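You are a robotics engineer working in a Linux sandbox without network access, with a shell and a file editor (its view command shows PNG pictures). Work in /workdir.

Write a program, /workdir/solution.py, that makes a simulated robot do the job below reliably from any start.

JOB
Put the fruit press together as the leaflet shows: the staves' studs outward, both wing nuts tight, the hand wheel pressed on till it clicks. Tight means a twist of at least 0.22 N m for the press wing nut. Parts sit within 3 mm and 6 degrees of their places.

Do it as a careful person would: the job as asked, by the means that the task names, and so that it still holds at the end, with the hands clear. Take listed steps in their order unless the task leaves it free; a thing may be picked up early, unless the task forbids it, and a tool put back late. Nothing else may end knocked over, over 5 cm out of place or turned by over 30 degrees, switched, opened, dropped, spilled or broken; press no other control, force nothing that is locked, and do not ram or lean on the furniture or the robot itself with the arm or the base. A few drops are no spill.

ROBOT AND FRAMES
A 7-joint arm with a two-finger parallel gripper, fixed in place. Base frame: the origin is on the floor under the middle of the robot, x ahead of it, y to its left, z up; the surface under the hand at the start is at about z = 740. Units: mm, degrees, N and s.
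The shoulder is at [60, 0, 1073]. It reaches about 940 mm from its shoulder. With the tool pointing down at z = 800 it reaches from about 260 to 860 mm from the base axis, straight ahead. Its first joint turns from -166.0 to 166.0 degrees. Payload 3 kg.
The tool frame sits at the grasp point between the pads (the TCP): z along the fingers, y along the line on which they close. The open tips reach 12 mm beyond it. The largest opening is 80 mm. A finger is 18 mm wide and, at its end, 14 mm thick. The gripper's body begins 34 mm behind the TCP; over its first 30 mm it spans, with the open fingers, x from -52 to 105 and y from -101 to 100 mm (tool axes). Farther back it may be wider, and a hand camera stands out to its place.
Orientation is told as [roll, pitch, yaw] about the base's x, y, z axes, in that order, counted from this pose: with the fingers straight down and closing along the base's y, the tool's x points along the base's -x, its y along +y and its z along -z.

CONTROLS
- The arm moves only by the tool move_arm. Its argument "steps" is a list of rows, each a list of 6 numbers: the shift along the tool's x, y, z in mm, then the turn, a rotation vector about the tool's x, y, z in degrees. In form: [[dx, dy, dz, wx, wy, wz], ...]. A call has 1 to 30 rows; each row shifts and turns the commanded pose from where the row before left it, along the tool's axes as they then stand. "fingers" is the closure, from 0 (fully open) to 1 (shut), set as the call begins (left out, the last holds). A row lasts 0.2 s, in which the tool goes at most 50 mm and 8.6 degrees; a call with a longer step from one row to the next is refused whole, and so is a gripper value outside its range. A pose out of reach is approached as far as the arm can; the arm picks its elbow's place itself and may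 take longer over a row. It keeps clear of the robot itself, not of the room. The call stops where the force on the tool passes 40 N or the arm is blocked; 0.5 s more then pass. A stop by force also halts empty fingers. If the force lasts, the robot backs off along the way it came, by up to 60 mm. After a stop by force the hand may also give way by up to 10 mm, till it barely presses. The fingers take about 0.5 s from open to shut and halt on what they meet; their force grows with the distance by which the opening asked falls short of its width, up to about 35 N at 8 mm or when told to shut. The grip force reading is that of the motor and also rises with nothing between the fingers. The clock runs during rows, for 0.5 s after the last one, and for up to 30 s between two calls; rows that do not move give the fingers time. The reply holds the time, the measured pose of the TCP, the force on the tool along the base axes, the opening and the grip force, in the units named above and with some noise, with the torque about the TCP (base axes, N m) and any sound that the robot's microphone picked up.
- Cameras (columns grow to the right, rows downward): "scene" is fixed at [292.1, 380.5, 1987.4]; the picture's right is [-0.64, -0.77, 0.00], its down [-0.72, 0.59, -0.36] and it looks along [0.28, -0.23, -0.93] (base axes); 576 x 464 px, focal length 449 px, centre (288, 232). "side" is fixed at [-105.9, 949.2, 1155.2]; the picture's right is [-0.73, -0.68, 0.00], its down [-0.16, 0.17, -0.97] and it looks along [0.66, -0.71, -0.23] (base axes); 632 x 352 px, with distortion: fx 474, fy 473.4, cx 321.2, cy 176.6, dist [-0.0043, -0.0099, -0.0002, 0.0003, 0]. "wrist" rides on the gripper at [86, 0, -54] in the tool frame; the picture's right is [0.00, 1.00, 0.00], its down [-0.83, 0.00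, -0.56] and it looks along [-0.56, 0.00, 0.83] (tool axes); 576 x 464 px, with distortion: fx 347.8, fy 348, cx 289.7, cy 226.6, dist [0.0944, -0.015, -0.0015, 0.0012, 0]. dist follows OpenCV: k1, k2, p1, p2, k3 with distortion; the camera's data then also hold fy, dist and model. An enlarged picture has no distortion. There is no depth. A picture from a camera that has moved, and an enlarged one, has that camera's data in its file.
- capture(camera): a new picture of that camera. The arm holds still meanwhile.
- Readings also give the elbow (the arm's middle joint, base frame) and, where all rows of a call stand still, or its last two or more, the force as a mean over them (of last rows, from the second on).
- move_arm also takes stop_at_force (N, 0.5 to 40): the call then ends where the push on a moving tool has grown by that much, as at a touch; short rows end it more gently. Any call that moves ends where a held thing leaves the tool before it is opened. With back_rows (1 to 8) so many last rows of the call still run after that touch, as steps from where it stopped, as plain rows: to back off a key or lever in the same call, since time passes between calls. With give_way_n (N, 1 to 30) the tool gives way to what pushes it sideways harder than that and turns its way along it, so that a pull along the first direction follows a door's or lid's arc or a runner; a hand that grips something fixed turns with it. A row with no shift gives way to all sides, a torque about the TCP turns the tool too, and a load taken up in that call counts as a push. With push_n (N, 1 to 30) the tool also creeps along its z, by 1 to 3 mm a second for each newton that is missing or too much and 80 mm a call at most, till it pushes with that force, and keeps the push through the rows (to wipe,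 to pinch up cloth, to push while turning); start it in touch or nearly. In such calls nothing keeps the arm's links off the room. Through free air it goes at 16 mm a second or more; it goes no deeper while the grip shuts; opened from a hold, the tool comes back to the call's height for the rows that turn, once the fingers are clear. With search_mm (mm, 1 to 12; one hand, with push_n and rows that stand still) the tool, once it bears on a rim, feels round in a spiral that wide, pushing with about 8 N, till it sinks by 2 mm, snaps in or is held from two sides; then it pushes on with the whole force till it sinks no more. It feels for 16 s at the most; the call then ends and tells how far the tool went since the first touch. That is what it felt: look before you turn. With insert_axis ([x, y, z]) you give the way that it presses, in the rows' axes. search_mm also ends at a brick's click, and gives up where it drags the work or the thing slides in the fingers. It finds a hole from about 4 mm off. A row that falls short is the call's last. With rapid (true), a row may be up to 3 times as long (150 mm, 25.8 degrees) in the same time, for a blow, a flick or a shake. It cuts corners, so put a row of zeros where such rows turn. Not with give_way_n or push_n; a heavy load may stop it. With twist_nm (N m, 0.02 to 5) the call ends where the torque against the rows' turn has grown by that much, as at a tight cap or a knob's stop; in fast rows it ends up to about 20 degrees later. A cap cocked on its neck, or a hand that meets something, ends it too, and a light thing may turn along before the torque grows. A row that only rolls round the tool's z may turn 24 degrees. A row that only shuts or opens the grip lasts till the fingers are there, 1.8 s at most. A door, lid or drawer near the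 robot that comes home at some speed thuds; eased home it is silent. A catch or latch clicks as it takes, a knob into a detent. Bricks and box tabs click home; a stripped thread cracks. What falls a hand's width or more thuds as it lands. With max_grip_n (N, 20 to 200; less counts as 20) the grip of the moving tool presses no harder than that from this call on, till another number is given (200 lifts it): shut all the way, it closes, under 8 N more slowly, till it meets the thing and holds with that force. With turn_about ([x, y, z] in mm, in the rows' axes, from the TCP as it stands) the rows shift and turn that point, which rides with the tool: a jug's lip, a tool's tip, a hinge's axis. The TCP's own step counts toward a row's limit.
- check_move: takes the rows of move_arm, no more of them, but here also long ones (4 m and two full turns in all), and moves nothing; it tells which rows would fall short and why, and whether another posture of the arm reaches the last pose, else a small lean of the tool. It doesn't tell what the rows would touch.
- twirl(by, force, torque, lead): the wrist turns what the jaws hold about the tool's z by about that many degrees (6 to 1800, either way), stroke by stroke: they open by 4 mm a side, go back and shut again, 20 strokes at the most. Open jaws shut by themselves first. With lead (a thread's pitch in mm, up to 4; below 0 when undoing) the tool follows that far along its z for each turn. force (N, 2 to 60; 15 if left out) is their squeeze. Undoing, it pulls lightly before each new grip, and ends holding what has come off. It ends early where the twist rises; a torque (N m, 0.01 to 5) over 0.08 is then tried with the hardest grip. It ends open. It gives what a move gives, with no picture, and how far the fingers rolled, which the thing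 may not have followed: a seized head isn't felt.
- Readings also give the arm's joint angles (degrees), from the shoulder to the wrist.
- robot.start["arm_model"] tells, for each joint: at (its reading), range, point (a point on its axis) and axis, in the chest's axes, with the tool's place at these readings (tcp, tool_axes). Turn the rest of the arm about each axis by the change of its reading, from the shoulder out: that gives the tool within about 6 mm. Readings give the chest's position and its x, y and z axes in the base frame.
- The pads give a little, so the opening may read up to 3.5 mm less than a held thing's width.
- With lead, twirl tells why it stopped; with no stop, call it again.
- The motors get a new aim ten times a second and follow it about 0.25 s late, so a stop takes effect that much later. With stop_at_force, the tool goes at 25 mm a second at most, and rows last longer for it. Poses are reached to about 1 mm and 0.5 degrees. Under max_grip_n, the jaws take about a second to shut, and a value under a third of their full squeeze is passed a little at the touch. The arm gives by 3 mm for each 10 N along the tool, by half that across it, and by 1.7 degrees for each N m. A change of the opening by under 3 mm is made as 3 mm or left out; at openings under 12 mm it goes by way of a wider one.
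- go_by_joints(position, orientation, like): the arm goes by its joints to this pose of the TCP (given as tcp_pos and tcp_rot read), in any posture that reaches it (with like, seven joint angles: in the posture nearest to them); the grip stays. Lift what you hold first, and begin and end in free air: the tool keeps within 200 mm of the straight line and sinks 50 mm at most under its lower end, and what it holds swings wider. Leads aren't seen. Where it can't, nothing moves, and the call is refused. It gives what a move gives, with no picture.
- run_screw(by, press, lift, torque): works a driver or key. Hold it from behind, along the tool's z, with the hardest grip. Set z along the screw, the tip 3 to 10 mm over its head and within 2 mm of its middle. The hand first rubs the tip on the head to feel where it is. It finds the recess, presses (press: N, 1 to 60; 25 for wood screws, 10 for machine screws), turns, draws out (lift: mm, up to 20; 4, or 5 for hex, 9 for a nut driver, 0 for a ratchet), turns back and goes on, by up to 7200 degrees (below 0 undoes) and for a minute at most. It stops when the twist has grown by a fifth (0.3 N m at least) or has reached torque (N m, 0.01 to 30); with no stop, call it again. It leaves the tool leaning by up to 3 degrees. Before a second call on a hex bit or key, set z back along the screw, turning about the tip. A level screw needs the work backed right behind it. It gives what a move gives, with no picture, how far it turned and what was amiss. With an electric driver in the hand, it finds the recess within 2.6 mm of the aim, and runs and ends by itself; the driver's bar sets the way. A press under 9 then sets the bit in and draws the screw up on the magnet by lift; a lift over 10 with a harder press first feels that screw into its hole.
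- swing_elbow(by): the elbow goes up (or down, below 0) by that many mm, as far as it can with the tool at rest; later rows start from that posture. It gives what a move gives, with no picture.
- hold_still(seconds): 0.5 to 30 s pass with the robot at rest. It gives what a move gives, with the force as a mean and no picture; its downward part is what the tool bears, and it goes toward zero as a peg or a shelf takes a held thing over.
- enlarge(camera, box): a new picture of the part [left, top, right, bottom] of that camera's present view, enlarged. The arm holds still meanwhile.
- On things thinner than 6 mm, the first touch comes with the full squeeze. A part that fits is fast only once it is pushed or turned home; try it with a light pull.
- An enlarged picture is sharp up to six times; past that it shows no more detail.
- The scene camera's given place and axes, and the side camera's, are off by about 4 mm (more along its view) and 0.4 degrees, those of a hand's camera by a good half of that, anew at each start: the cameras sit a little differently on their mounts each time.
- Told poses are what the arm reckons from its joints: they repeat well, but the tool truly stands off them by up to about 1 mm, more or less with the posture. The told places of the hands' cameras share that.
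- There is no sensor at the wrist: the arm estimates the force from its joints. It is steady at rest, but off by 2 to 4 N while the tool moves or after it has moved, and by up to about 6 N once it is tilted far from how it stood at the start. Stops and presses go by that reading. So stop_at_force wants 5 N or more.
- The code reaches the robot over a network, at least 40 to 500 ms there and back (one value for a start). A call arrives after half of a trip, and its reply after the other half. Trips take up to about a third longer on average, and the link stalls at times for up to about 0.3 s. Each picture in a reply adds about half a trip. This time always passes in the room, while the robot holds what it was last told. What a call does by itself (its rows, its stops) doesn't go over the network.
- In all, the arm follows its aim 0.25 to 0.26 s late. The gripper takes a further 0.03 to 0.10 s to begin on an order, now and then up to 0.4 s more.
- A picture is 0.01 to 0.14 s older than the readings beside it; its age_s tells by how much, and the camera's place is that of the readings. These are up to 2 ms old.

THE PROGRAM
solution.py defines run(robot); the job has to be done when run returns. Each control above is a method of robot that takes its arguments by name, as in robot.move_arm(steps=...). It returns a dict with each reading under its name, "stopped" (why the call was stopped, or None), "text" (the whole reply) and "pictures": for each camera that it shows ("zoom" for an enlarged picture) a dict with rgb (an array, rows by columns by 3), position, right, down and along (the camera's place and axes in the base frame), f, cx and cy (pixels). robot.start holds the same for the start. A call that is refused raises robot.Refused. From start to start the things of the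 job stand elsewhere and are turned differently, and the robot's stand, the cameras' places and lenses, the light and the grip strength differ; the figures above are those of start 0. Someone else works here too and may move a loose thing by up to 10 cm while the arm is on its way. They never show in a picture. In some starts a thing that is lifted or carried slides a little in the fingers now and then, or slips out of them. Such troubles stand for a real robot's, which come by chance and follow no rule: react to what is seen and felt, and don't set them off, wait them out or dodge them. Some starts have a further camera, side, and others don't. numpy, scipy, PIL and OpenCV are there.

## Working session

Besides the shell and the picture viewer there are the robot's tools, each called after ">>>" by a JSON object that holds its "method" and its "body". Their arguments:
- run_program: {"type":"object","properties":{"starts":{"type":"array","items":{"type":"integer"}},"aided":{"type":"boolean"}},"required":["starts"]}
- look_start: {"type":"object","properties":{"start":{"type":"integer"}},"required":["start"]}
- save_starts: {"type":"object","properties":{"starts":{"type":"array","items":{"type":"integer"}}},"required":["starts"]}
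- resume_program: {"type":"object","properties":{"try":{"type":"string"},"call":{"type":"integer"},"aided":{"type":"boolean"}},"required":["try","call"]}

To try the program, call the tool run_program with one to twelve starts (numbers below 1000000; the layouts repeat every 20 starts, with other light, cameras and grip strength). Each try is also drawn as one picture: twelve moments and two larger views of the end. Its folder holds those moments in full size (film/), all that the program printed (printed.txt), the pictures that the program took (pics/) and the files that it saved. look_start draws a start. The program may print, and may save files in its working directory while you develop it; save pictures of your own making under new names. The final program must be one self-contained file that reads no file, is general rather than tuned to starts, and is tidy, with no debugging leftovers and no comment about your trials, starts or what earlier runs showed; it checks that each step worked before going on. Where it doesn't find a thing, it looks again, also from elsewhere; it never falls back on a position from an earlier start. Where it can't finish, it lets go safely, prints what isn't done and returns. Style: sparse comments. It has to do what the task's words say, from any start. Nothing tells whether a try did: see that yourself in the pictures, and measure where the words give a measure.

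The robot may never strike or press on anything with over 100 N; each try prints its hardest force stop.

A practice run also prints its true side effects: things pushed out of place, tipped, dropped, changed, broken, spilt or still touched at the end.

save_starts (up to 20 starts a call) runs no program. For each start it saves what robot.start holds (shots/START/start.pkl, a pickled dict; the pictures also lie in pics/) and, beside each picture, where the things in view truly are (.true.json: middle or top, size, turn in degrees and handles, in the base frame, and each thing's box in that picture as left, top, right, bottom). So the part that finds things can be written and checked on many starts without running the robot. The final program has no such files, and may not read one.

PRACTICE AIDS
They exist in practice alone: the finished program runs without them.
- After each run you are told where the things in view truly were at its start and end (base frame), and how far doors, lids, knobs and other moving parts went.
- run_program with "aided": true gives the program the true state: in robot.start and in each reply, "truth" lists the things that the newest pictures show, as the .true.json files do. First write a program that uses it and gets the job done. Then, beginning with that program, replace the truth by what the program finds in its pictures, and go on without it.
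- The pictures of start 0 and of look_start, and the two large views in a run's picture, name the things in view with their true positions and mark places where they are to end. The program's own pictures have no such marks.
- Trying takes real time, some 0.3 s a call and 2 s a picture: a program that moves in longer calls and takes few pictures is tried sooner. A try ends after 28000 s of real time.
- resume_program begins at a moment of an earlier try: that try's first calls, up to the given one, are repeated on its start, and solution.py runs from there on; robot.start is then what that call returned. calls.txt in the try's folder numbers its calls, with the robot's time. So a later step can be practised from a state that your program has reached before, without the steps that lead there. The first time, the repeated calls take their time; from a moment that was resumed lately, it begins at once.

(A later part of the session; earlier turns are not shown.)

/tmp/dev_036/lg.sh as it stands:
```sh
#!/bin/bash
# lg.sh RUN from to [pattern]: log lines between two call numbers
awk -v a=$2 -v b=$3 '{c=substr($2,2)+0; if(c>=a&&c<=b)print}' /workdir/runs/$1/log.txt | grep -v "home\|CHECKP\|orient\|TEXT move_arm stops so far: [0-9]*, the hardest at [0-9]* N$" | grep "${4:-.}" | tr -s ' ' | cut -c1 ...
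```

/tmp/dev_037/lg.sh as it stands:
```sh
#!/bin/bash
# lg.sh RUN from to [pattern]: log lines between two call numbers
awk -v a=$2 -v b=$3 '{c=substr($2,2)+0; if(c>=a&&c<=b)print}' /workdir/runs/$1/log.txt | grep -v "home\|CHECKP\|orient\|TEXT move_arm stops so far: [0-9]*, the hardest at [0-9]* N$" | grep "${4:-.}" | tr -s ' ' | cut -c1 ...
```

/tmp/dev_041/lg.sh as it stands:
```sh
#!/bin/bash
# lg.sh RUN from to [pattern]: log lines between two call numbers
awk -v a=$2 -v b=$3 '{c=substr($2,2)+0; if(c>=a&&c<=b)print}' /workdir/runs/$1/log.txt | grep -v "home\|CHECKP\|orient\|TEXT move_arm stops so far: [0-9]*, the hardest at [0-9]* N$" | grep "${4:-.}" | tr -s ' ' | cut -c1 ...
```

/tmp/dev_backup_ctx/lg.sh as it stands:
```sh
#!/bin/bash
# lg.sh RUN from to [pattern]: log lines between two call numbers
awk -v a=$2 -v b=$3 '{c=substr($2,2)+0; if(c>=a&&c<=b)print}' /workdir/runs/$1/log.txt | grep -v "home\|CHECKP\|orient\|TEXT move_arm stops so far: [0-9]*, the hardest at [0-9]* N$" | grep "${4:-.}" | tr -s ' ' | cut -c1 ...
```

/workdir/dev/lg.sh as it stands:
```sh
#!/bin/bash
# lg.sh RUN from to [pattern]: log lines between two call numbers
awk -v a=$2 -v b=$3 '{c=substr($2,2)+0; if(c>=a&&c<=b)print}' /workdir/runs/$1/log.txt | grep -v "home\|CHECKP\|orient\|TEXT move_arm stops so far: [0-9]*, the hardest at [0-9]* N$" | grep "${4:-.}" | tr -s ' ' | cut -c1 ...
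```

```bash
cd /workdir; cat dev/p6_plan.py
```

```text
# ---------------------------------------------------------------- grips and free ways

PLAY = 5.5
FINGER_POINTS = np.vstack([Shape(hand(0)[:1], step=4).cloud, hand(0)[0]])
BODY_POINTS = np.vstack([Shape([s], step=7).cloud for s in hand(0)[2:5]])
FLANGE_POINTS = Shape(hand(0)[5:], step=10).cloud
BALL_POINTS = np.multiply.outer([ball[3] for ball in ARM_BALLS], np.vstack(
    [circle(np.sin(a), -np.cos(a), int(1 + 23 * np.sin(a))) for a in np.radians(range(0, 91, 15))]))
PAD_POINTS = np.array([(x, 0, z) for x in np.arange(-8.25, 9, 1.5) for z in np.arange(-7.25, 12, 1.5)])


def finger_points(*openings):
    one = np.vstack([FINGER_POINTS + Y * opening / 2 for opening in openings])
    return np.vstack([one, one * (1, -1, 1)])


def carry(poses, points):
    return np.float32(points) @ np.float32(poses[:, :3, :3].transpose(0, 2, 1)) + np.float32(poses[:, None, :3, 3])


def aimed(eye, target, spin):
    z = unit(target - eye)
    x = unit(np.cross(toward(spin), z))
    return pose(eye, np.column_stack([x, np.cross(z, x), z]))


def slant_cost(tools):
    return (np.degrees(np.arccos(np.clip(-tools[..., 2, 2], -1, 1))) / 48) ** 3


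class Grip:
    """The tool's pose on a part. Only final grips may set it into the press; some can only drag it."""

    def __init__(self, G, width, cost, final, lifts):
        self.G, self.width, self.cost, self.final, self.lifts = G, width, cost, final, lifts
        self.opening = max(width + 2 * PLAY, 16)


def pinches(shape, width, axis, side, spots, leans, turns=1, final=False, lifts=True, cost=0.0):
    """Grips that close along axis and come from side, leaning about the axis, the fingers' lowest corner level with a spot."""
    grips, axis, side = [], np.array(axis, float), np.array(side, float)
    for spot, lean, flip in itertools.product(spots, leans, (1, -1)):
        z = rot(axis * lean) @ -side
        R = np.column_stack([np.cross(axis * flip, z), axis * flip, z])
        corner = R @ (-9 * np.sign(np.round(R[:, 0] @ side, 6)), 0, 12)
        G = pose(spot - 0.55 * corner - 0.45 * side * (corner @ side), R)
        pads = [within(shape.solids, apply(G, PAD_POINTS + Y * s * (width / 2 - 0.3) + off)).sum() * 2.25 for s in (1, -1) for off in (X * 2, X * -2, Z * -2)]
        if min(pads) > 8 and not within(shape.solids, apply(G, finger_points(width + 0.8)[::2])).any():
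            unseen = apply(inv(G), shape.centre)[0] > 60
            grips += [Grip(turn(Z * 360 * k / turns) @ G, width, cost + 120 / min(pads) + 3 * unseen, final, lifts) for k in range(turns)]
    return grips


def all_grips():
    leans, few = range(-60, 61, 10), range(-40, 41, 10)
    out = toward(22.5)
    return {
        stave: [g for s in (1, -1) for g in
                pinches(STAVE, 36, X, Y * s, [(0, -s * y, z) for y in (0.5, 3, 5.5) for z in (10, 22, 36, 50, 64, 76, 88)], leans)
                + pinches(STAVE, 9, Y, X * s, [(-s * 2, 0, z) for z in (15, 35, 55, 87)], leans)
                + pinches(STAVE, 36, X, Z * s, [(0, 0, 50 + s * 32)], leans)]
        + pinches(STAVE, 9, Y, Z, [(0, 0, 79.5)], few, final=True),
        nut: [g for s in (1, -1) for g in pinches(NUT, 43, X, Y * s, [(0, -s * y, z) for y in (5.5, 7.7) for z in (15, 18)], range(-55, 56, 5))]
        + pinches(NUT, 43, X, Z, [(0, 0, 13.5)], [0], final=True)
        + pinches(NUT, 12, Z, Y, [(0, 3.2, 6)], few, 2, cost=5)
        + pinches(NUT, 5, Y, Z, [(15, 0, 13)], few, 2, cost=5) + pinches(NUT, 5, Y, X, [(10, 0, 16)], few, 2, cost=5),
        ring: pinches(RING, 16.85, out, Z, [57.2 * out + Z * 12.5], few, 8, True),
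        hoop: pinches(HOOP, 7.6, Y, Z, [(83, 0, 2.5)], few, 2, True) + pinches(HOOP, 3.8, out, Z, [64.4 * out + Z * 3], few, 8, cost=1),
        sleeve: pinches(SLEEVE, 22, X, Z, [(0, 0, 116)], range(0, 41, 10), 24, True)
        + pinches(SLEEVE, 22, X, Z, [(0, 0, 105)], range(0, 51, 10), 24, cost=1)
        + pinches(SLEEVE, 22, X, Y, [(0, -8, z) for z in (65, 85, 105)], range(-50, 51, 25), 24, cost=1),
        yoke: pinches(YOKE, 9, X, Z, [(0, 0, 82.5)], range(-50, 51, 10), 2, True)
        + pinches(YOKE, 9, Y, Z, [(0, 0, 82.5)], range(-50, 51, 10), 2, True, cost=2)
        + pinches(YOKE, 12, X, Y, [(0, -8, 63)], leans, 2, cost=3)
        + pinches(YOKE, 26, Y, Z, [(x, 0, 24) for x in (70, 95, 118)], leans, 2, lifts=False),
        wheel: pinches(WHEEL, 24.6, X, Z, [(0, 0, 9)], few, 4, True)
        + pinches(WHEEL, 9, unit(X + Y), Z, [40.3 * unit(X + Y) + Z * 1.5], few, 4, cost=1),
    }


class Relief:
    """The height of everything on the table, on a grid."""
    CELL = 1.5

    def __init__(self, world, *leave):
        centres = np.array([t.centre[:2] for t in world.things])
        self.low = centres.min(0) - 300
        self.maps = {0: np.full(((np.ptp(centres, axis=0) + 600) / self.CELL).astype(int), world.table, np.float32)}
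        for thing in world.things:
            for solid in thing.shape.solids if thing not in leave else ():
                self.stamp(solid, thing.T, 14 if thing.kind in (leaflet, basket) else 0)

    def stamp(self, solid, T, pad):
        corners = apply(T, solid.corners)[:, :2] - self.low
        (i0, j0), (i1, j1) = (np.int32((corners.min(0) - pad) / self.CELL), np.int32((corners.max(0) + pad) / self.CELL) + 2)
        x, y = (self.low[k] + self.CELL * np.arange(*ends) for k, ends in enumerate(((i0, i1), (j0, j1))))
        top, bottom = np.full((len(x), len(y)), np.inf), np.full((len(x), len(y)), -np.inf)
        for a, b, c, d in solid.planes @ inv(T):
            z = -(a * x[:, None] + b * y + d - pad) / (c if abs(c) > 1e-6 else 1e-6)
            top, bottom = (np.minimum(top, z), bottom) if c > -1e-6 else (top, np.maximum(bottom, z))
        patch = self.maps[0][i0:i1, j0:j1]
        np.maximum(patch, np.where(top > bottom, top, -np.inf), out=patch, casting="unsafe")

    def above(self, points, margin):
        """How high points are over the highest thing within a margin of them."""
        n = round(margin / self.CELL)
        if n not in self.maps:
            self.maps[n] = cv2.dilate(self.maps[0], cv2.getStructuringElement(cv2.MORPH_ELLIPSE if 1 < n < 9 else cv2.MORPH_RECT, (2 * n + 1,) * 2))
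        i, j = (np.clip((points[..., k] - self.low[k]) / self.CELL + 0.5, 0, self.maps[0].shape[k] - 1).astype(int) for k in (0, 1))
        return points[..., 2] - self.maps[n][i, j]

    def gaps(self, poses, points, *margins):
        """Per margin and pose, the least height of points that ride with the pose."""
        chunks = (carry(poses[i:i + 60], points) for i in range(0, len(poses), 60))
        return np.hstack([[self.above(chunk, m).min(1) for m in margins] for chunk in chunks])


class Move:
    """A grip, where the tool takes the part, and the pose that the part is brought to."""

    def __init__(self, grip, tool, q, cost, goal=None):
        self.grip, self.tool, self.q, self.cost = grip, tool, q, cost
        self.goal, self.goal_q = goal, None


class Planner:
    def __init__(self, world, arm):
        self.world, self.arm, self.kin = world, arm, arm.kin
        self.grips = all_grips()

    def arm_gaps(self, relief, tools, q, margin):
        balls = (np.float32(self.kin.balls(q))[:, :, None] + np.float32(BALL_POINTS)).reshape(len(q), -1, 3)
        return np.minimum(relief.above(balls, margin).min(1), relief.gaps(tools, FLANGE_POINTS, margin)[0])

    def costs(self, relief, tools, openings, start=None):
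        """A cost for the cramp at each tool pose, infinite where it can't be taken, and the postures: fresh ones, or those that follow from start."""
        tools = np.reshape(tools, (-1, 4, 4))
        cost, q = np.where(tools[:, 2, 2] < -0.3, 0.0, np.inf), np.zeros((len(tools), 7))
        groups = [(finger_points(o), np.isclose(openings, o), 1.5, 0.8, 4.5) for o in np.unique(openings)]
        for points, chosen, margin, height, wide in groups + [(BODY_POINTS, True, 4.5, 2.5, 12)]:
            index = np.flatnonzero(np.isfinite(cost) & chosen)
            if len(index):
                tight, loose = relief.gaps(tools[index], points, margin, wide)
                cost[index] += np.where(tight < height, np.inf, 2.0 * (loose < height) + 0.6 * np.maximum(0, 2.5 * height - tight))
        index, by_hand, cost = np.flatnonzero(np.isfinite(cost)), cost + slant_cost(tools), np.full(len(tools), np.inf)
        for swivel in (0, -55, 55) if start is None else (0,):
            if len(index):
                found, ok = self.kin.posture(tools[index], swivel) if start is None else self.kin.solve(start[index], tools[index], 8)
                ok &= self.kin.easy(found)
                tight = self.arm_gaps(relief, tools[index], found, 8)
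                strain = np.maximum(0, np.abs(found[:, 3] - 92) - 47) / 8 + np.maximum(0, 20 - self.kin.room(found)) / 8 + abs(swivel) / 14
                strain += 2 * (self.arm_gaps(relief, tools[index], found, 18) < 14)
                good = ok & (tight > 7)
                cost[index[good]], q[index[good]] = by_hand[index[good]] + strain[good], found[good]
                index = index[~good & (ok | bool(swivel))]
        return cost, q

    def bumps(self, thing, slide):
        points = apply(slide @ thing.T, thing.shape.cloud) + Z
        return any(within(t.shape.solids, apply(inv(t.T), points), 1.5).any() for t in self.world.around(thing.centre, 150, thing))

    def takes(self, thing):
        """The ways to take hold of a thing where it lies, cheapest first."""
        relief, others = Relief(self.world), Relief(self.world, thing)
        grips, tools, extra = [], [], []
        for grip in self.grips[thing.kind]:
            tool = thing.rest @ grip.G
            slope = 90 - angle_between(tool[:3, 1], Z)
            if tool[2, 2] < -0.3 and abs(slope) < 35:
                grips, tools, extra = grips + [grip], tools + [tool], extra + [grip.cost]
                if abs(slope) > 3 and not grip.final:
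                    pivot = apply(tool, (0, -np.sign(slope) * grip.width / 2, 9))
                    level = about(pivot, align(tool[:3, 1], tool[:3, 1] * (1, 1, 0))) @ tool
                    grips, tools, extra = grips + [grip], tools + [level], extra + [grip.cost + 0.5 + abs(slope) / 8]
        if not grips or self.world.wedged(thing):
            return []
        cost, q = self.costs(relief, tools, [g.opening for g in grips])
        cost += extra + np.abs(q - self.arm.q).max(1) / 80
        for failed in thing.failed:
            cost += [6 / (1 + norm(np.divide(gap(failed, tool), (15, 15))) ** 2) for tool in tools]
        moves = []
        for i in np.argsort(cost)[:np.isfinite(cost).sum()]:
            if others.gaps(tools[i][None], finger_points(grips[i].width + 2), 0)[0, 0] > 0.3:
                moves.append(Move(grips[i], tools[i], q[i], cost[i]))
        return moves

    def retake(self, thing, move, before):
        """The move's tool pose now that the thing is better known, or None if the move no longer fits."""
        shift, swing = gap(thing.rest @ pose(thing.shape.centre), before @ pose(thing.shape.centre))
        if shift > 12 or swing > 12 and thing.kind is not sleeve:
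            return None
        spot = apply(move.tool, Z * 5)
        change = thing.rest @ inv(before)
        tool = moved(move.tool, apply(change, spot) - spot) if thing.kind is sleeve else change @ move.tool
        tools = np.array([moved(tool, Z * lift) for lift in (0, 0.7, 1.4, 2.1)])
        cost = self.costs(Relief(self.world), tools, [move.grip.opening] * 4, np.array([move.q] * 4))[0]
        return tools[np.isfinite(cost).argmax()] if np.isfinite(cost).any() else None

    def lifts(self, thing):
        """The takes that can lift a thing: none if something lies over it."""
        points, world = apply(thing.T, thing.shape.cloud), self.world
        below = [t for t in world.things if t not in world.loose() and thing.centre[2] > world.table + 50]
        covered = (Relief(world, thing, *below).above(points[points[:, 2] > np.percentile(points[:, 2], 20)], 0) < -6).sum() > 6
        return [] if covered else [m for m in self.takes(thing) if m.grip.lifts]

    def effort(self, thing):
        return min([m.cost + 4 * (not m.grip.final) for m in self.lifts(thing)], default=99) - 3 * thing.known + 2 * len(thing.failed)

    def hindrances(self, thing, plan):
        """The fewest loose neighbours that have to go before a plan is found for a thing."""
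        def works(gone):
            with self.world.supposing(gone):
                return plan(thing)

        around = self.world.around(thing.centre, 220, thing)
        near = [t for t in around if t in self.world.loose()]
        movable = [t for t in around if t.placed and t.kind is stave and not any(h.placed for h in self.world.all(hoop))]
        if not near or not works(near):
            near += movable
            if not movable or thing.centre[2] < self.world.table + 40 or not works(near):
                return []
        gone = list(near)
        for other in sorted(near, key=lambda t: -self.effort(t) - 5 * (t.kind is not stave) - 50 * bool(t.placed) - norm(t.centre - thing.centre) / 20):
            if works([t for t in gone if t is not other]):
                gone.remove(other)
        return gone[::-1]

    def relay(self, thing, moves, places=None):
        """A move that sets the thing upright at a free spot, fit to go on to one of the places, or else one that gets it nearer to that."""
        spots, relief = self.free_spots(thing, 4) if moves else [], Relief(self.world, thing)
        leans = (0, 12, -12, 22, -22) if thing.kind is nut else (0,)
        options = [[(turn(X * lean), abs(lean) / 10) for lean in leans]]
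        if thing.kind in (stave, nut):
            options.append([(turn(X * 90), 0), (turn(X * -90), 0)])
        if thing.T[2, 2] < 0.95:
            options.append([(pose(R=thing.T[:3, :3]), 0)])
        for rests in options if spots else ():
            goals, extra = [], []
            for (rest, price), (spot, cost), yaw in itertools.product(rests, spots, range(0, 360, 45)):
                lift = -apply(rest, thing.shape.centre) * (1, 1, 0) - Z * apply(rest, thing.shape.hull.corners)[:, 2].min()
                goals, extra = goals + [flat(*spot, yaw) @ moved(rest, lift)], extra + [price + cost]
            if places is not None and thing.kind is stave and rests is options[0]:
                finals = np.array([g.G for g in self.grips[stave] if g.final])
                onward = self.costs(relief, places[0] @ finals, [20] * len(finals))[0]
                extra += np.array([(onward + self.costs(relief, goal @ finals, [20] * len(finals))[0]).min() for goal in goals])
            tight, loose = relief.gaps(np.array(goals), thing.shape.sparse, 25, 60)
            if move := self.bring(thing, moves, goals, np.where(tight < -1, np.inf, np.array(extra) + 3 * (loose < -1))):
                return move

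    def touches(self, thing):
        """Tool poses in which the shut fingertips rest on a lying thing, with their costs."""
        own, tips = Relief(self.world, *[t for t in self.world.things if t is not thing]), finger_points(0)
        spots = apply(thing.T, {stave: [(x, 0, z) for x in (0, -11, 11) for z in (50, 30, 70, 12, 88)],
                                yoke: circle(40, 12, 12)}.get(thing.kind, [thing.shape.centre]))
        out, tools, extra = heading(thing.centre - self.kin.shoulder), [], []
        sides = [(0, 0)] + [(lean, side) for lean in (12, 20, 27, 34, 41) for side in (0, 20, -20, 45, -45, 75, -75, 120, -120)]
        for (lean, side), spin in itertools.product(sides, range(0, 360, 45)):
            R = rot(Z * (out + side)) @ rot(Y * -lean) @ rot(Z * spin) @ DOWN
            heights = tips @ R[2]
            toe = R @ tips[heights < heights.min() + 0.3].mean(0)
            tools += [pose(spot - toe, R) for spot in spots]
            extra += [norm(spot - thing.centre) / 20 + 8 * abs(R[2, 1]) for spot in spots]
        tools = np.array(tools)
        tools[:, 2, 3] -= own.gaps(tools, tips[tips[:, 2] > 0], 0)[0]
        cost, q = self.costs(Relief(self.world, thing), tools, [0] * len(tools))
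        return [Move(None, tools[i], q[i], cost[i] + extra[i]) for i in np.flatnonzero(np.isfinite(cost))]

    def lure(self, thing):
        """A function of a thing's shift and turn: how far it then is from where it could be lifted off the bare table."""
        relief, rest = Relief(self.world, *self.world.loose()), thing.rest
        if thing.kind is stave and abs(rest[2, 1]) > 0.6:
            rest = about(thing.centre, align(rest[:3, 1], Z * rest[2, 1])) @ rest
        grips = [g for g in self.grips[thing.kind] if g.lifts and (rest @ g.G)[2, 2] < -0.5 and abs((rest @ g.G)[2, 1]) < 0.3]
        grips = [grips[i] for i in np.random.default_rng(0).permutation(len(grips))[:40]]
        shifts = 20 * np.mgrid[-10.0:11, -10:11, :1].reshape(3, -1).T
        way, free = np.full((5, len(shifts)), 999.0), np.zeros((5, len(shifts)), bool)
        for k in range(5):
            turned = about(thing.centre, rot(Z * 25 * (k - 2))) @ rest
            cloud = apply(turned, thing.shape.sparse)
            gaps = relief.above(cloud + shifts[:, None], 0)
            free[k] = -gaps.min(1) < 2 + apply(thing.T, thing.shape.hull.corners)[:, 2].max() - cloud[:, 2].max()
            level = free[k] & (np.ptp((gaps - cloud[:, 2])[:, cloud[:, 2] < cloud[:, 2].min() + 7], axis=1) < 1)
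            tools = [moved(turned, shift - Z * drop) @ g.G for shift, drop in zip(shifts[level], gaps[level].min(1)) for g in grips]
            counts = np.isfinite(self.costs(relief, tools, [g.opening for g in grips] * level.sum())[0]).reshape(level.sum(), len(grips)).sum(1)
            way[k, level] = np.where(counts, 80 / np.sqrt(counts + 0.1), 999)
        way, steps = way.reshape(5, 21, 21), -norm(np.mgrid[-1:2, -1:2, -1:2].T * (50, 20, 20)).T
        for _ in range(25):
            way = np.minimum(way, ndimage.grey_erosion(way, structure=steps) + 40 * ~free.reshape(way.shape))
        return lambda shift, yaw: ndimage.map_coordinates(way, [[yaw / 25 + 2], *(shift[:2, None] / 20 + 10)], order=1, mode="nearest")[0]

    def drag(self, thing, lure, gain=12):
        """A move that slides a thing, gripped or under the fingertips, by some gain toward where it can be lifted."""
        moves = self.takes(thing)
        if thing.kind is yoke or thing.centre[2] < self.world.table + 45:
            moves += self.touches(thing)
        moves.sort(key=lambda m: m.cost)
        moves = moves[:40] + moves[40::1 + len(moves) // 80]
        tools, openings = np.array([m.tool for m in moves]), np.array([m.grip.width if m.grip else 0 for m in moves])
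        relief, enough, found = Relief(self.world, thing), lure(Z * 0, 0) - gain, []
        for angle, rate in itertools.product(range(0, 360, 15) if moves else (), (0, 0.5, -0.5)):
            steps = [(toward(angle) * d, rate * d) for d in range(10, 101 if rate else 161, 10)]
            slides = [pose(shift) @ about(thing.centre, rot(Z * yaw)) for shift, yaw in steps]
            left = np.array([lure(shift, yaw) + sum(np.maximum(0, 60 - 2 * norm(place - thing.centre - shift)) for place in thing.trail) for shift, yaw in steps])
            left[:1 if gain > 0 else 3] = np.inf
            cramp, q = np.array([m.cost for m in moves]) + 3 * bool(rate), np.array([m.q for m in moves])
            for k, slide in enumerate(slides[:np.argmin([enough, *left])]):
                alive = np.flatnonzero(np.isfinite(cramp))
                if not len(alive) or self.bumps(thing, slide):
                    break
                cost, q[alive] = self.costs(relief, slide @ tools[alive], openings[alive], q[alive])
                cramp[alive] += cost / 20
                if left[k] < enough and np.isfinite(cramp.min()):
                    found.append((cramp.min() + left[k] / 6, moves[cramp.argmin()], slide))
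        start, best = thing.T, None
        for cost, move, slide in sorted(found, key=lambda f: f[0])[:12]:
            thing.T = slide @ start
            cost -= min(5, len(self.lifts(thing)) / 2)
            thing.T = start
            if best is None or cost < best.cost:
                best = Move(move.grip, move.tool, move.q, cost, slide @ start)
        return best

    def bring(self, thing, moves, goals, extra=0.0, hover=40.0):
        """The cheapest of the moves that can set the thing at one of the goals."""
        relief, goals = Relief(self.world, thing), np.array(goals)
        moves = [m for m in moves if ((goals @ m.grip.G)[:, 2, 2] < -0.3).any()]
        moves.sort(key=lambda m: m.cost + slant_cost(goals @ m.grip.G).min())
        batch = max(1, 400 // len(goals))
        for first in range(0, min(len(moves), 12 * batch), batch):
            some = moves[first:first + batch]
            tools = np.concatenate([goals @ m.grip.G for m in some])
            cost, q = self.costs(relief, tools, np.repeat([m.grip.opening for m in some], len(goals)))
            cost += np.concatenate([m.cost + extra + np.abs(q[k * len(goals):(k + 1) * len(goals)] - m.q).max(1) / 80 for k, m in enumerate(some)])
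            for i in np.argsort(cost)[:min(12, np.isfinite(cost).sum())]:
                move = some[i // len(goals)]
                lifted, over = moved(move.tool, Z * 25), moved(tools[i], Z * hover)
                ends = [self.kin.track(start, [end] * 2) for start, end in ((move.q, moved(lifted, Z * 20)), (q[i], over))]
                riders = apply(inv(move.grip.G), thing.shape.sparse)
                if all(end is not None for end in ends) and self.route(lifted, move.q, over, q[i], riders, relief):
                    move.goal, move.goal_q, move.cost = goals[i % len(goals)], q[i], cost[i]
                    return move

    def free_spots(self, thing, count):
        """Clear places on the table, among the things and within easy reach."""
        relief, base = Relief(self.world, thing), self.world.all(press)[0].T
        spots = apply(base, [(x, y, 0) for x in np.arange(*BENCH[0], 25) for y in np.arange(*BENCH[1], 25)])
        radius = norm((spots - self.kin.shoulder)[:, :2])
        room = sum(15 * (relief.above(spots, m) > -1) for m in range(15, 136, 15))
        tall = sum(relief.above(spots, m) < -60 for m in (120, 150))
        edge = np.maximum(0, BENCH[0][0] + 50 - apply(inv(base), spots)[:, 0])
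        cost = np.maximum(0, thing.shape.radius + 65 - room) / 8 + tall + edge / 25 + np.abs(radius - 500) / 100 + norm(spots - thing.centre) / 500
        cost[(room < 45) | (radius < 370) | (radius > 700)] = np.inf
        chosen = []
        while len(chosen) < count and np.isfinite(cost.min()):
            chosen.append((spots[cost.argmin()], cost.min()))
            cost[norm(spots - chosen[-1][0]) < 90] = np.inf
        return chosen

    def viewpoint(self, thing, distance, mount, wish=Z, used=()):
        """A tool pose and posture from which the camera sees a thing: as near the wished side as the room allows, and away from used places."""
        relief, points = Relief(self.world), apply(thing.T, thing.shape.sparse[::6])
        screens, tools, extra = self.world.screens(thing.centre, thing), [], []
        for side in [Z] + [rot(Z * a) @ rot(Y * lean) @ Z for lean in (18, 36) for a in range(0, 360, 45)]:
            for far in (1, 1.4):
                eye = thing.centre + side * distance * far
                hidden = np.any([shape.hides(T, points, eye) for shape, T in screens] + [points[:, 0] * 0], axis=0).mean()
                tools += [aimed(eye, thing.centre, spin) @ inv(mount) for spin in range(0, 360, 45)]
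                extra += [angle_between(side, wish) / 18 + 10 * hidden + 6 * (far - 1) + 5 * sum(angle_between(side, e - thing.centre) < 12 for e in used)] * 8
        tools = np.array(tools)
        cost, q = self.costs(relief, tools, [40] * len(tools))
        cost += extra + np.abs(q - self.arm.q).max(1) / 50
        cost[relief.gaps(tools, np.vstack([finger_points(0, 80)[::5], BODY_POINTS[::5]]), 27)[0] < 30] = np.inf
        if not np.isfinite(cost.min()):
            raise Blocked(f"the {thing.kind.name} can't be looked at")
        return tools[cost.argmin()], q[cost.argmin()]

    def route(self, start, q_start, goal, q_goal, riders, relief, care=1.0):
        """The way to a goal, if there is one: poses up, poses across by the joints, the posture there, and poses straight down."""
        points = np.vstack([riders, BODY_POINTS[::2]])
        for level in np.arange(0, 420, 35) + min(start[2, 3], goal[2, 3]):
            (up, q_up), (down, q_down) = (self.rise(T, q, level) for T, q in ((start, q_start), (goal, q_goal)))
            tools = self.kin.forward(np.linspace(q_up, q_down, 60))[0]
            steps = np.cumsum([0] + [max(d / 44, a / 7.6) for d, a in map(gap, tools, tools[1:])])
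            shares = np.interp(np.linspace(0, steps[-1], int(steps[-1]) + 2), steps, np.linspace(0, 1, 60))
            qs = q_up + np.outer(shares, q_down - q_up)
            across = self.kin.forward(qs)[0]
            slanted = [T for leg in (up, down) for T in leg if norm(T[:2, 3] - leg[0][:2, 3]) > 1]
            if relief.gaps(across, points, 22).min() > 16 * care and self.arm_gaps(relief, across, qs, 26 * care).min() > 18 * care \
                    and (not slanted or relief.gaps(np.array(slanted), points, 18 * care).min() > 12 * care):
                return up[1:], list(across[1:-1]) + down[-1:], q_down, down[::-1]

    def rise(self, T, q, level):
        """Poses from T up to a level, giving way where the arm is stretched or folded, and the last posture."""
        path, q = [T], self.kin.solve(q[None], T[None], 8)[0][0]
        while path[-1][2, 3] < level - 3:
            inward = unit((self.kin.shoulder - path[-1][:3, 3]) * (1, 1, 0)) * np.sign(100 - q[3])
            for draw in (0, 12, 30):
                ahead = moved(path[-1], Z * min(35, level - path[-1][2, 3]) + inward * draw)
                found = self.kin.track(q, [ahead])
                if found is not None and (min(q[3], 36) < found[0, 3] < max(q[3], 152) or draw == 30):
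                    break
            if found is None:
                break
            path, q = path + [ahead], found[0]
        return path, q
```

>>> {"method": "run_program", "body": {"starts": [21,34], "aided": false}}

```text
start 21: the program ran to its end; ended at 1240 s after 783 calls; force stops 0; side effects: none; picture: runs/042_start21/film.png
truly, at the start (base frame, mm): stave ring middle [625.0, -227.0, 751.0], turned -90.0 degrees; basket stave middle [606.0, 326.0, 798.0], turned -83.0 degrees; basket stave middle [688.0, 166.0, 755.0], turned 138.0 degrees; basket stave middle [744.0, 396.0, 750.0], turned 73.0 degrees; basket stave middle [407.0, 138.0, 746.0], turned 7.0 degrees; basket stave middle [414.0, 319.0, 746.0], turned -135.0 degrees; basket stave middle [566.0, 472.0, 746.0], turned 49.0 degrees; basket stave middle [585.0, 438.0, 759.0], turned 113.0 degrees; basket stave middle [807.0, 71.0, 746.0], turned -2.0 degrees; basket hoop middle [800.0, -248.0, 749.0], turned 2.0 degrees; press yoke middle [825.0, 270.0, 789.0], turned -90.0 degrees; post sleeve middle [715.0, 335.0, 810.0], turned -90.0 degrees; post sleeve middle [715.0, 235.0, 810.0], turned -90.0 degrees; press wing nut middle [393.0, -150.0, 749.0], turned -168.0 degrees; press wing nut middle [483.0, -408.0, 749.0], turned -115.0 degrees; hand wheel middle [685.0, -434.0, 755.0], turned 9.0 degrees
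truly, at the end (base frame, mm): stave ring middle [690.0, 0.0, 791.0], turned -90.0 degrees; basket stave middle [746.0, -23.0, 834.0], turned 67.0 degrees; basket stave middle [713.0, 55.0, 834.0], turned 157.0 degrees; basket stave middle [635.0, 22.0, 834.0], turned -113.0 degrees; basket stave middle [635.0, -23.0, 834.0], turned -68.0 degrees; basket stave middle [668.0, -55.0, 834.0], turned -23.0 degrees; basket stave middle [667.0, 56.0, 834.0], turned -158.0 degrees; basket stave middle [713.0, -56.0, 834.0], turned 23.0 degrees; basket stave middle [746.0, 23.0, 834.0], turned 113.0 degrees; basket hoop middle [691.0, 0.0, 871.0], turned 90.0 degrees; press yoke middle [690.0, 0.0, 939.0], turned -90.0 degrees; post sleeve middle [690.0, 112.0, 855.0], turned -128.0 degrees; post sleeve middle [690.0, -111.0, 855.0], turned -37.0 degrees; press wing nut middle [690.0, 112.0, 945.0], turned 168.0 degrees; press wing nut middle [690.0, -112.0, 945.0], turned -23.0 degrees; hand wheel middle [690.0, 0.0, 986.0], turned 0.0 degrees
The press is put together.

start 34: the program ran to its end; ended at 1392 s after 616 calls; force stops 1, the hardest at 40 N; side effects: none; picture: runs/042_start34/film.png
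truly, at the start (base frame, mm): stave ring middle [376.0, -140.0, 751.0], turned -18.0 degrees; basket stave middle [432.0, 309.0, 746.0], turned 57.0 degrees; basket stave middle [681.0, 278.0, 766.0], turned -21.0 degrees; basket stave middle [473.0, 452.0, 746.0], turned -66.0 degrees; basket stave middle [532.0, -20.0, 746.0], turned 4.0 degrees; basket stave middle [816.0, 437.0, 746.0], turned 31.0 degrees; basket stave middle [610.0, 439.0, 799.0], turned 0.0 degrees; basket stave middle [441.0, 73.0, 746.0], turned -14.0 degrees; basket stave middle [530.0, 110.0, 746.0], turned 151.0 degrees; basket hoop middle [768.0, -144.0, 749.0], turned 149.0 degrees; press yoke middle [896.0, 170.0, 789.0], turned -105.0 degrees; post sleeve middle [715.0, 435.0, 810.0], turned -90.0 degrees; post sleeve middle [715.0, 335.0, 810.0], turned -90.0 degrees; press wing nut middle [620.0, -156.0, 749.0], turned -116.0 degrees; press wing nut middle [467.0, -286.0, 749.0], turned 5.0 degrees; hand wheel middle [702.0, -383.0, 755.0], turned 86.0 degrees
truly, at the end (base frame, mm): stave ring middle [690.0, 100.0, 791.0], turned -1.0 degrees; basket stave middle [714.0, 155.0, 834.0], turned 156.0 degrees; basket stave middle [635.0, 123.0, 834.0], turned -114.0 degrees; basket stave middle [745.0, 76.0, 834.0], turned 66.0 degrees; basket stave middle [712.0, 44.0, 834.0], turned 21.0 degrees; basket stave middle [746.0, 122.0, 834.0], turned 111.0 degrees; basket stave middle [613.0, 465.0, 799.0], turned 3.0 degrees; basket stave middle [667.0, 45.0, 834.0], turned -24.0 degrees; basket stave middle [668.0, 156.0, 834.0], turned -158.0 degrees; basket hoop middle [768.0, -144.0, 749.0], turned 149.0 degrees; press yoke middle [896.0, 170.0, 789.0], turned -105.0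 degrees; post sleeve middle [718.0, 466.0, 810.0], turned -87.0 degrees; post sleeve middle [391.0, -455.0, 802.0], turned -98.0 degrees; press wing nut middle [620.0, -156.0, 749.0], turned -116.0 degrees; press wing nut middle [467.0, -286.0, 749.0], turned 5.0 degrees; hand wheel middle [702.0, -383.0, 755.0], turned 86.0 degrees
Trying again: no stave could be taken.
Trying again: no stave could be taken.
Trying again: no stave could be taken.
Trying again: no stave could be taken.
Trying again: no stave could be taken.
Trying again: no stave could be taken.
Trying again: no stave could be taken.
Stopped because no stave could be taken. Not done: stave 8, hoop, sleeve 1, sleeve 2, yoke, wing nut 1, wing nut 2, hand wheel.
```

```bash
cd /workdir; ls runs/042_start34 | head -30; N=70 W=170 dev/lg.sh 042_start34 0 700 "MET\|BLOCKED\|DRAG\|stock\|LOST\|SLIP\|STEP\|MOVE"
```

```text
calls.txt
ck184.pkl
ck201.pkl
ck238.pkl
ck274.pkl
ck308.pkl
ck359.pkl
ck395.pkl
ck484.pkl
film
film.png
log.txt
pics
printed.txt
solution.py
92 c31 p15 MOVE sleeve [715.8 334.1 810.5] cost 6.1 w 22 G [ 0. 0. 117.] [ 0. 0. -1.] z [ 0. -0. -1.] -> [ 391.4 -455.2 740. ] [0. 0. 1.]
116 c45 p17 DRAG stave [817.5 437. 747.6] 22.1 to [817.5 337. 747.6] -50.00 [ 0.4 0.4 -0.8] y0.40 False
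152 c56 p18 LOST stave [816.7 337.4 743.9]
166 c62 p21 DRAG stave [820.8 429.6 748.9] 12.2 to [802.7 361.9 748.9] -35.00 [ 0.4 0.4 -0.8] y0.40 False
208 c74 p22 LOST stave [802.3 362.4 744.8]
219 c80 p25 DRAG stave [822.9 430.7 748.9] 12.2 to [804.8 363.1 748.9] -35.00 [ 0.4 0.4 -0.8] y0.40 False
259 c90 p26 LOST stave [804.4 363.8 744.8]
270 c96 p29 DRAG stave [824.5 433. 745.8] 13.4 to [803.8 355.7 745.8] -40.00 [ 0.4 0.4 -0.8] y0.40 False
316 c108 p30 LOST stave [802.9 355.6 741.8]
330 c115 p33 DRAG stave [825.6 424.7 746.9] 11.6 to [804.9 347.5 746.9] -40.00 [ 0.4 0.4 -0.8] y0.40 False
376 c127 p34 LOST stave [804.7 347.5 743.1]
390 c133 p37 DRAG stave [826.2 422. 746.1] 9.7 to [802.9 335. 746.1] -45.00 [ 0.4 0.1 -0.9] y0.00 False
433 c145 p38 MOVE stave [806.3 337. 746.3] cost 19.7 w 36 G [ 0. -8.9 47.6] [ 0. 0.9 -0.3] z [ 0.1 0.3 -1. ] -> [366.4 617.5 739.9] [0. 0. 1.]
465 c162 p40 STEP stave ring
488 c166 p41 MOVE ring [ 375.5 -140.4 751.2] cost 3.9 w 16.85 G [ 53.8 -19.7 26.9] [ 0.1 0.3 -0.9] z [-0. 0.3 -0.9] -> [691.4 99.8 780. ] [-0. 0. 1.]
513 c184 p44 STEP stave 1
513 c184 p44 MOVE stave [365.6 620.2 790. ] cost 2.1 w 9 G [-2.4 0. 93.9] [-0.3 0. -0.9] z [-0.3 -0. -0.9] -> [744.2 121.6 784. ] [-0. 0. 1.]
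544 c201 p47 STEP stave 2
552 c205 p48 MOVE stave [472.2 451.9 746.9] cost 7.4 w 36 G [ 0. -8.9 61.6] [ 0. 0.9 -0.3] z [ 0.2 0.1 -1. ] -> [389.2 469.8 739.9] [0. 0. 1.]
576 c219 p50 MOVE stave [391.3 468.9 790. ] cost 2.4 w 9 G [ 2.4 0. 93.9] [ 0.3 0. -0.9] z [ 0. -0.3 -0.9] -> [744.2 77.9 784. ] [-0. 0. 1.]
604 c238 p53 STEP stave 3
612 c241 p54 MOVE stave [432.9 307.1 746. ] cost 6.3 w 36 G [ 0. -9.1 77.9] [ 0. 0.6 -0.8] z [-0.6 0.4 -0.7] -> [418. 343.2 739.9] [0. 0. 1.]
638 c256 p56 MOVE stave [415.9 345.2 790. ] cost 1.6 w 9 G [ 0. 0. 91.5] [ 0. 0. -1.] z [ 0. 0. -1.] -> [713.3 152.6 784. ] [-0. 0. 1.]
664 c274 p59 STEP stave 4
669 c277 p60 MOVE stave [533.2 -21.3 746.7] cost 7.1 w 36 G [ 0. -9.4 87. ] [ 0. 0.9 -0.5] z [-0. 0.4 -0.9] -> [414.8 346.3 739.9] [0. 0. 1.]
692 c291 p62 MOVE stave [417.3 344.4 790. ] cost 1.8 w 9 G [ 0. 0. 91.5] [ 0. 0. -1.] z [ 0. 0. -1.] -> [713.3 46.9 784. ] [-0. 0. 1.]
718 c308 p65 STEP stave 5
723 c311 p66 MOVE stave [530. 109.4 746. ] cost 4.0 w 36 G [ 0. -10.4 25.7] [0. 1. 0.2] z [ 0.1 0.2 -1. ] -> [416.4 294.8 748.9] [0. 1. 0.]
748 c327 p69 MOVE stave [418.6 345.4 746.2] cost 5.6 w 36 G [ 0. -9.1 89.9] [ 0. 0.6 -0.8] z [-0. -0.7 -0.7] -> [418. 343.2 739.9] [0. 0. 1.]
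772 c342 p71 MOVE stave [416.9 344.6 790. ] cost 1.5 w 9 G [ 0. 0. 91.5] [ 0. 0. -1.] z [ 0. 0. -1.] -> [669.5 152.6 784. ] [-0. 0. 1.]
797 c359 p74 STEP stave 6
804 c362 p75 MOVE stave [441.5 71.9 747.1] cost 8.3 w 36 G [ 0. -9.1 51.9] [ 0. 0.6 -0.8] z [ 0.2 0.7 -0.7] -> [418. 343.2 739.9] [0. 0. 1.]
832 c377 p77 MOVE stave [416.3 344. 790. ] cost 3.7 w 9 G [ 0. 0. 91.5] [ 0. 0. -1.] z [ 0. 0. -1.] -> [669.5 46.9 784. ] [-0. 0. 1.]
862 c395 p80 STEP stave 7
862 c395 p80 MOVE stave [680.5 278. 772.1] cost 8.2 w 36 G [ 0. 11.4 85.6] [ 0. -0.9 -0.3] z [-0.2 -0.3 -0.9] -> [381. 309.4 744.4] [0.7 0.7 0. ]
880 c406 p82 DRAG stave [681.5 278.3 759.2] 5.1 to [778.1 304.2 759.2] 0.00 [ 0.3 -0.4 -0.9] y0.00 False
907 c416 p83 LOST stave [777.2 304.5 756.2]
917 c422 p86 DRAG stave [693.3 285.1 756.6] 0.1 to [714. 362.3 756.6] 0.00 [ 0.1 -0.2 -1. ] y0.00 False
953 c431 p87 LOST stave [714.9 360.1 756.5]
957 c435 p89 STEP stave 7
974 c437 p90 MOVE stave [707.1 343.9 755.5] cost 4.2 w 36 G [ 0. 9. 36.] [ 0. -1. 0.] z [-0. 0. -1.] -> [451.8 309.4 744.4] [-0.7 0.7 0. ]
1000 c454 p93 MOVE stave [417.1 343.8 747.3] cost 7.7 w 36 G [ 0. 12. 64.5] [ 0. -0.8 -0.6] z [ 0.5 -0.5 -0.8] -> [414.8 346.3 739.9] [0. 0. 1.]
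1022 c469 p95 MOVE stave [416.1 344.4 790. ] cost 2.5 w 9 G [ 2.4 0. 93.9] [ 0.3 0. -0.9] z [-0.2 -0.2 -0.9] -> [638.5 121.6 784. ] [-0. 0. 1.]
1048 c484 p98 STEP stave 8
1048 c484 p98 BLOCKED no stave could be taken
1082 c501 p106 stock sleeve 0.78 [-0.7 -2.1 -2.8]
1082 c501 p106 stock sleeve 0.13 [0.6 6.5 0.8]
1082 c501 p106 stock yoke 0.65 [-0.3 -0.1 -1.4]
1082 c501 p106 stock hoop 0.58 [-0.1 0. -1.8]
1082 c501 p106 stock hand wheel 0.59 [-0.1 -0.1 -1.1]
1082 c501 p106 stock stave 0.07 [ 0.2 9.1 -6. ]
1082 c501 p106 stock wing nut 0.53 [-0.3 0. -2. ]
1082 c501 p106 stock wing nut 0.51 [-0.3 0.1 -1.3]
1124 c519 p115 STEP stave 8
1124 c519 p115 BLOCKED no stave could be taken
1167 c536 p123 stock sleeve 0.80 [-0.6 -1.8 -2.4]
1167 c536 p123 stock yoke 0.64 [-0.2 -0. -1.3]
1167 c536 p123 stock hoop 0.59 [ 0.1 0. -2. ]
1167 c536 p123 stock hand wheel 0.60 [ 0.1 -0.1 -1.3]
1167 c536 p123 stock wing nut 0.55 [ 0.1 -0. -2.2]
1167 c536 p123 stock wing nut 0.51 [-0.1 -0.3 -2.4]
1167 c536 p123 stock sleeve 0.73 [-0.3 0. -0.1]
1167 c536 p123 stock stave 0.61 [ 0.1 -0.6 -2.2]
1174 c538 p124 STEP stave 8
1174 c538 p124 BLOCKED no stave could be taken
1215 c555 p132 stock sleeve 0.79 [-0.7 -2.3 -3. ]
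1215 c555 p132 stock yoke 0.65 [-0.1 -0. -1.3]
1215 c555 p132 stock hoop 0.59 [ 0.2 -0.1 -2.2]
1215 c555 p132 stock hand wheel 0.60 [ 0. -0.3 -1.4]
1215 c555 p132 stock wing nut 0.54 [ 0. -0.1 -2.3]
```

View /workdir/runs/042_start34/film.png

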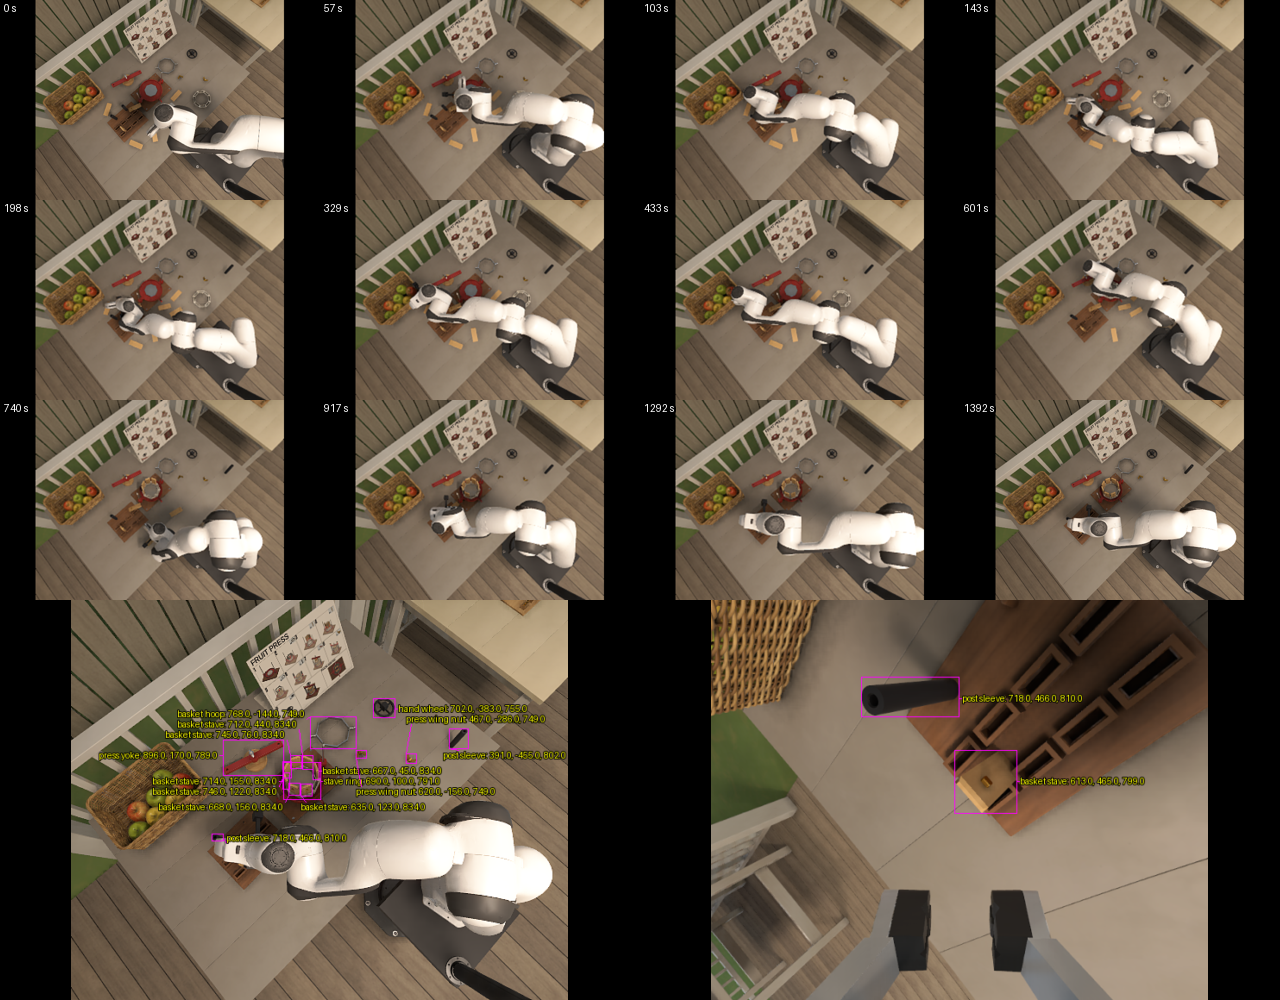

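```bash
cd /workdir; cat dev/p2_parts.py; grep -n "def wedged" -A14 dev/p5_world.py; grep -n "wedged\|JAM\|pry\|PRY" runs/038_start14/log.txt runs/039_start14/log.txt runs/040_start14/log.txt | cut -c1-200 | head -20
```

```text
# ---------------------------------------------------------------- the parts (origin under the middle, z up)

POSTS = [(0, -112), (0, 112)]
POST_TOP, SLOT_RADIUS = 208.3, 57.2
RING_SEAT, STAVE_SEAT, HOOP_SEAT, SLEEVE_SEAT, YOKE_SEAT, NUT_SEAT, WHEEL_SEAT = 40.0, 44.0, 121.5, 52.4, 150.7, 192.7, 231.5
BENCH = (-350, 100), (-580, 580)  # well within the table top, from the press that is screwed to it
O = (0, 0)

PRESS = Shape(
    [lathe([(88, 32), (88, 38.5)], 32), *wall([(82.8, 38), (87.8, 38), (87.8, 49.4), (82.8, 49.4)], 32),
     *[lathe([(14.2, 11), (14.2, 50.3)], at=at) for at in POSTS], *around(block(7, (86, 100), (30, 44)), 2),
     block((-121, -85), 4.5, (22, 38))],
    [block(95, 135, (0, 11.3)), lathe([(52.7, 38), (52.7, 44.2), (49.6, 48.9)], 8),
     *[lathe([(4, 50), (4, POST_TOP - 1), (3, POST_TOP)], 16, at) for at in POSTS]],
    [(5, 12.3, (x, y), 1) for x in (-80.5, 80.5) for y in (-121, 121)], "red", 4)

_wedge = np.array([rot(Z * 22.5) @ (a, -w, z) for w, z in ((18.2, 0), (18.2, 20), (19.2, 22)) for a in (52.45, 62)])
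RING = Shape(wall([(48.75, 0), (52.45, 0), (52.45, 20), (51.55, 22), (48.75, 22)])
             + wall([(62, 0), (65.6, 0), (65.6, 22), (63, 22), (62, 20)])
             + around(np.vstack([_wedge, _wedge * (1, -1, 1), [(67.1, 0, 0), (67.1, 0, 22)]]), 8))
STAVE = Shape([stack([(16.5, 4.5, 0), (18, 4.5, 1.7), (18, 4.5, 95.3), (15.2, 1.6, 100)])],
              [block(4.8, (4, 9), (70, 77.5))], tint="wood", step=2)
HOOP = Shape(wall([(62.5, 0), (66.3, 0), (66.3, 18), (62.5, 18)]) + around(block((69, 96), 3.8, (0, 18)), 2))
SLEEVE = Shape([lathe([(11, 0), (11, 125)])], marks=[(5, 125, O, 1)], tint="black")
YOKE = Shape([block(126, 13, (27, 42)), lathe([(16, 20), (16, 48.6)])],
             [lathe([(47, 0), (47, 12)], 32), lathe([(6, 10), (6, 76.5)], 12), lathe([(8.7, 76), (8.7, 80.5)], 16),
              stack([(4.5, 4.5, 80), (4.5, 4.5, 96.5), (3.4, 3.4, 98.6)])],
             [(4.5, 42, (x, 0), 1) for x in (-112, 112)], "red")
_wing = np.array([(x, y, z) for x, z in ((7, 2), (21.5, 11.3), (21.5, 22), (15.8, 24.8), (7, 12.1)) for y in (-2.5, 2.5)])
NUT = Shape([lathe([(9, 0), (9, 12)]), *around(_wing, 2)], marks=[(4.3, 12, O, 1), (4.3, 0, O, -1)], tint="brass", step=1.5)
WHEEL = Shape([*wall([(35.8, 0), (44.8, 0), (44.8, 7.5), (35.8, 7.5)], 24), *around(block((10, 38), 3, (0, 6)), 4),
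               stack([(12.3, 12.3, 0), (12.3, 12.3, 26.5), (9.5, 9.5, 30)])], tint="black")

_pocket = around(block((6, 11.6), 25.3, (7, 28.3)), 2) + around(block(11.6, (19.6, 25.3), (7, 28.3)), 2)
RACK = Shape([block((-173, 25), 119.5, (0, 8))] + [p + (x, 56.9 * k, 0) for p in _pocket for x in (-125, -65) for k in (-1.5, -0.5, 0.5, 1.5)],
             tint="brown", step=5)
LEAFLET = Shape([np.array([(x, y, z) for x, z in ((0, 0), (160, 263), (165, 260), (5, 0)) for y in (-205, 205)])], tint="paper", step=10)
BASKET = Shape([stack([(102, 152, 0), (120, 170, 138)])], tint="wicker", step=10)


# Balls that cover the wrist and the forearm: back from the wrist, along its axis, share of the way to the flange, radius.
ARM_BALLS = [(0, -3, 0, 54), (0, 38, 0, 55), (0, 80, 0, 54), (0, 0, 0.5, 55), (52, 78, 0, 43), (100, 72, 0, 46),
             (150, 45, 0, 60), (210, 5, 0, 62), (270, 0, 0, 62), (330, 0, 0, 65)]


def hand(opening):
    """The gripper's solids in the tool frame; the fingers come first."""
    g = opening / 2
    finger = np.vstack([block(9, (g, g + 14), (12, -8)), block(10.5, (g, g + 27), (-36,))])
    camera = np.array([(x, y, z) for x, z in ((105, -44), (92, -46), (70, -60), (30, -95), (30, -112), (108, -112)) for y in (-14, 14)])
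    return around(finger, 2) + [stack([(19, 102, -34), (19, 102, -64), (30, 104, -100), (32, 104, -132)]), camera,
                                block((-52, 0), 17, (-112, -43)), lathe([(50, -130), (50, -275), (38, -297)], 12), block((0, 90), 26, (-156, -105))]


116:    def wedged(self, thing):
117-        """Whether a stave stands crosswise in the gap between two pockets of the rack, which would come up with it."""
118-        for holder in self.all(rack) if thing.kind is stave else ():
119-            T = inv(holder.T) @ thing.T
120-            if abs(T[0, 0]) > 0.8 and abs(T[2, 2]) > 0.97:
121-                return all(within(RACK.solids, apply(T, STAVE.cloud) + shift).any() for shift in (*circle(3, 3, 8), *circle(1.5, 3, 8), Z * 3))
122-        return False
123-
124-    def seek(self, kind, views, middle, reach, least=0.0, fallen=False):
125-        """Adds the things of a kind that are missing and show in the views; tells whether all are there then."""
126-        middle, shape, least = np.array([*middle[:2], self.table]), kind.shape, max(least, kind.least)
127-        rests, doubt = (kind.rests + kind.perches, ANYHOW) if fallen else (kind.rests, kind.doubt)
128-        while wanted := self.missing(kind):
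129-            known = [apply(t.T, (s.corners - s.centre) * (1.12 if t.kind is basket else 1) + s.centre)
130-                     for t in self.things if t.kind in (kind, basket, leaflet, yoke) for s in t.shape.solids]
runs/038_start14/log.txt:3:60 c22 p11 JAMMED [610.3 443.8 799.6]
runs/038_start14/log.txt:12:79 c31 p13 pry [-1.4  0.6  1.1] [-0.12, -0.46, 0.04] 8.60
runs/038_start14/log.txt:13:80 c33 p14 pry [-1.3  0.2  1.7] [-0.1, -0.44, -0.14] 8.60
runs/038_start14/log.txt:14:82 c35 p15 pry [-3.3 -0.9  0.7] [0.06, -0.69, -0.08] 8.60
runs/038_start14/log.txt:15:84 c37 p16 pry [-5.6 -0.2 12.8] [-0.43, -0.97, -0.1] 8.60
runs/039_start14/log.txt:3:61 c22 p11 JAMMED [610.2 443.6 798.9]
runs/039_start14/log.txt:21:109 c51 p16 pry [-4.9 -0.6 12.2] [0.06, -0.08, 0.27] 35.10
runs/039_start14/log.txt:22:110 c53 p17 pry [-6.7  1.8 17.3] [-0.01, -0.6, 0.03] 35.50
```

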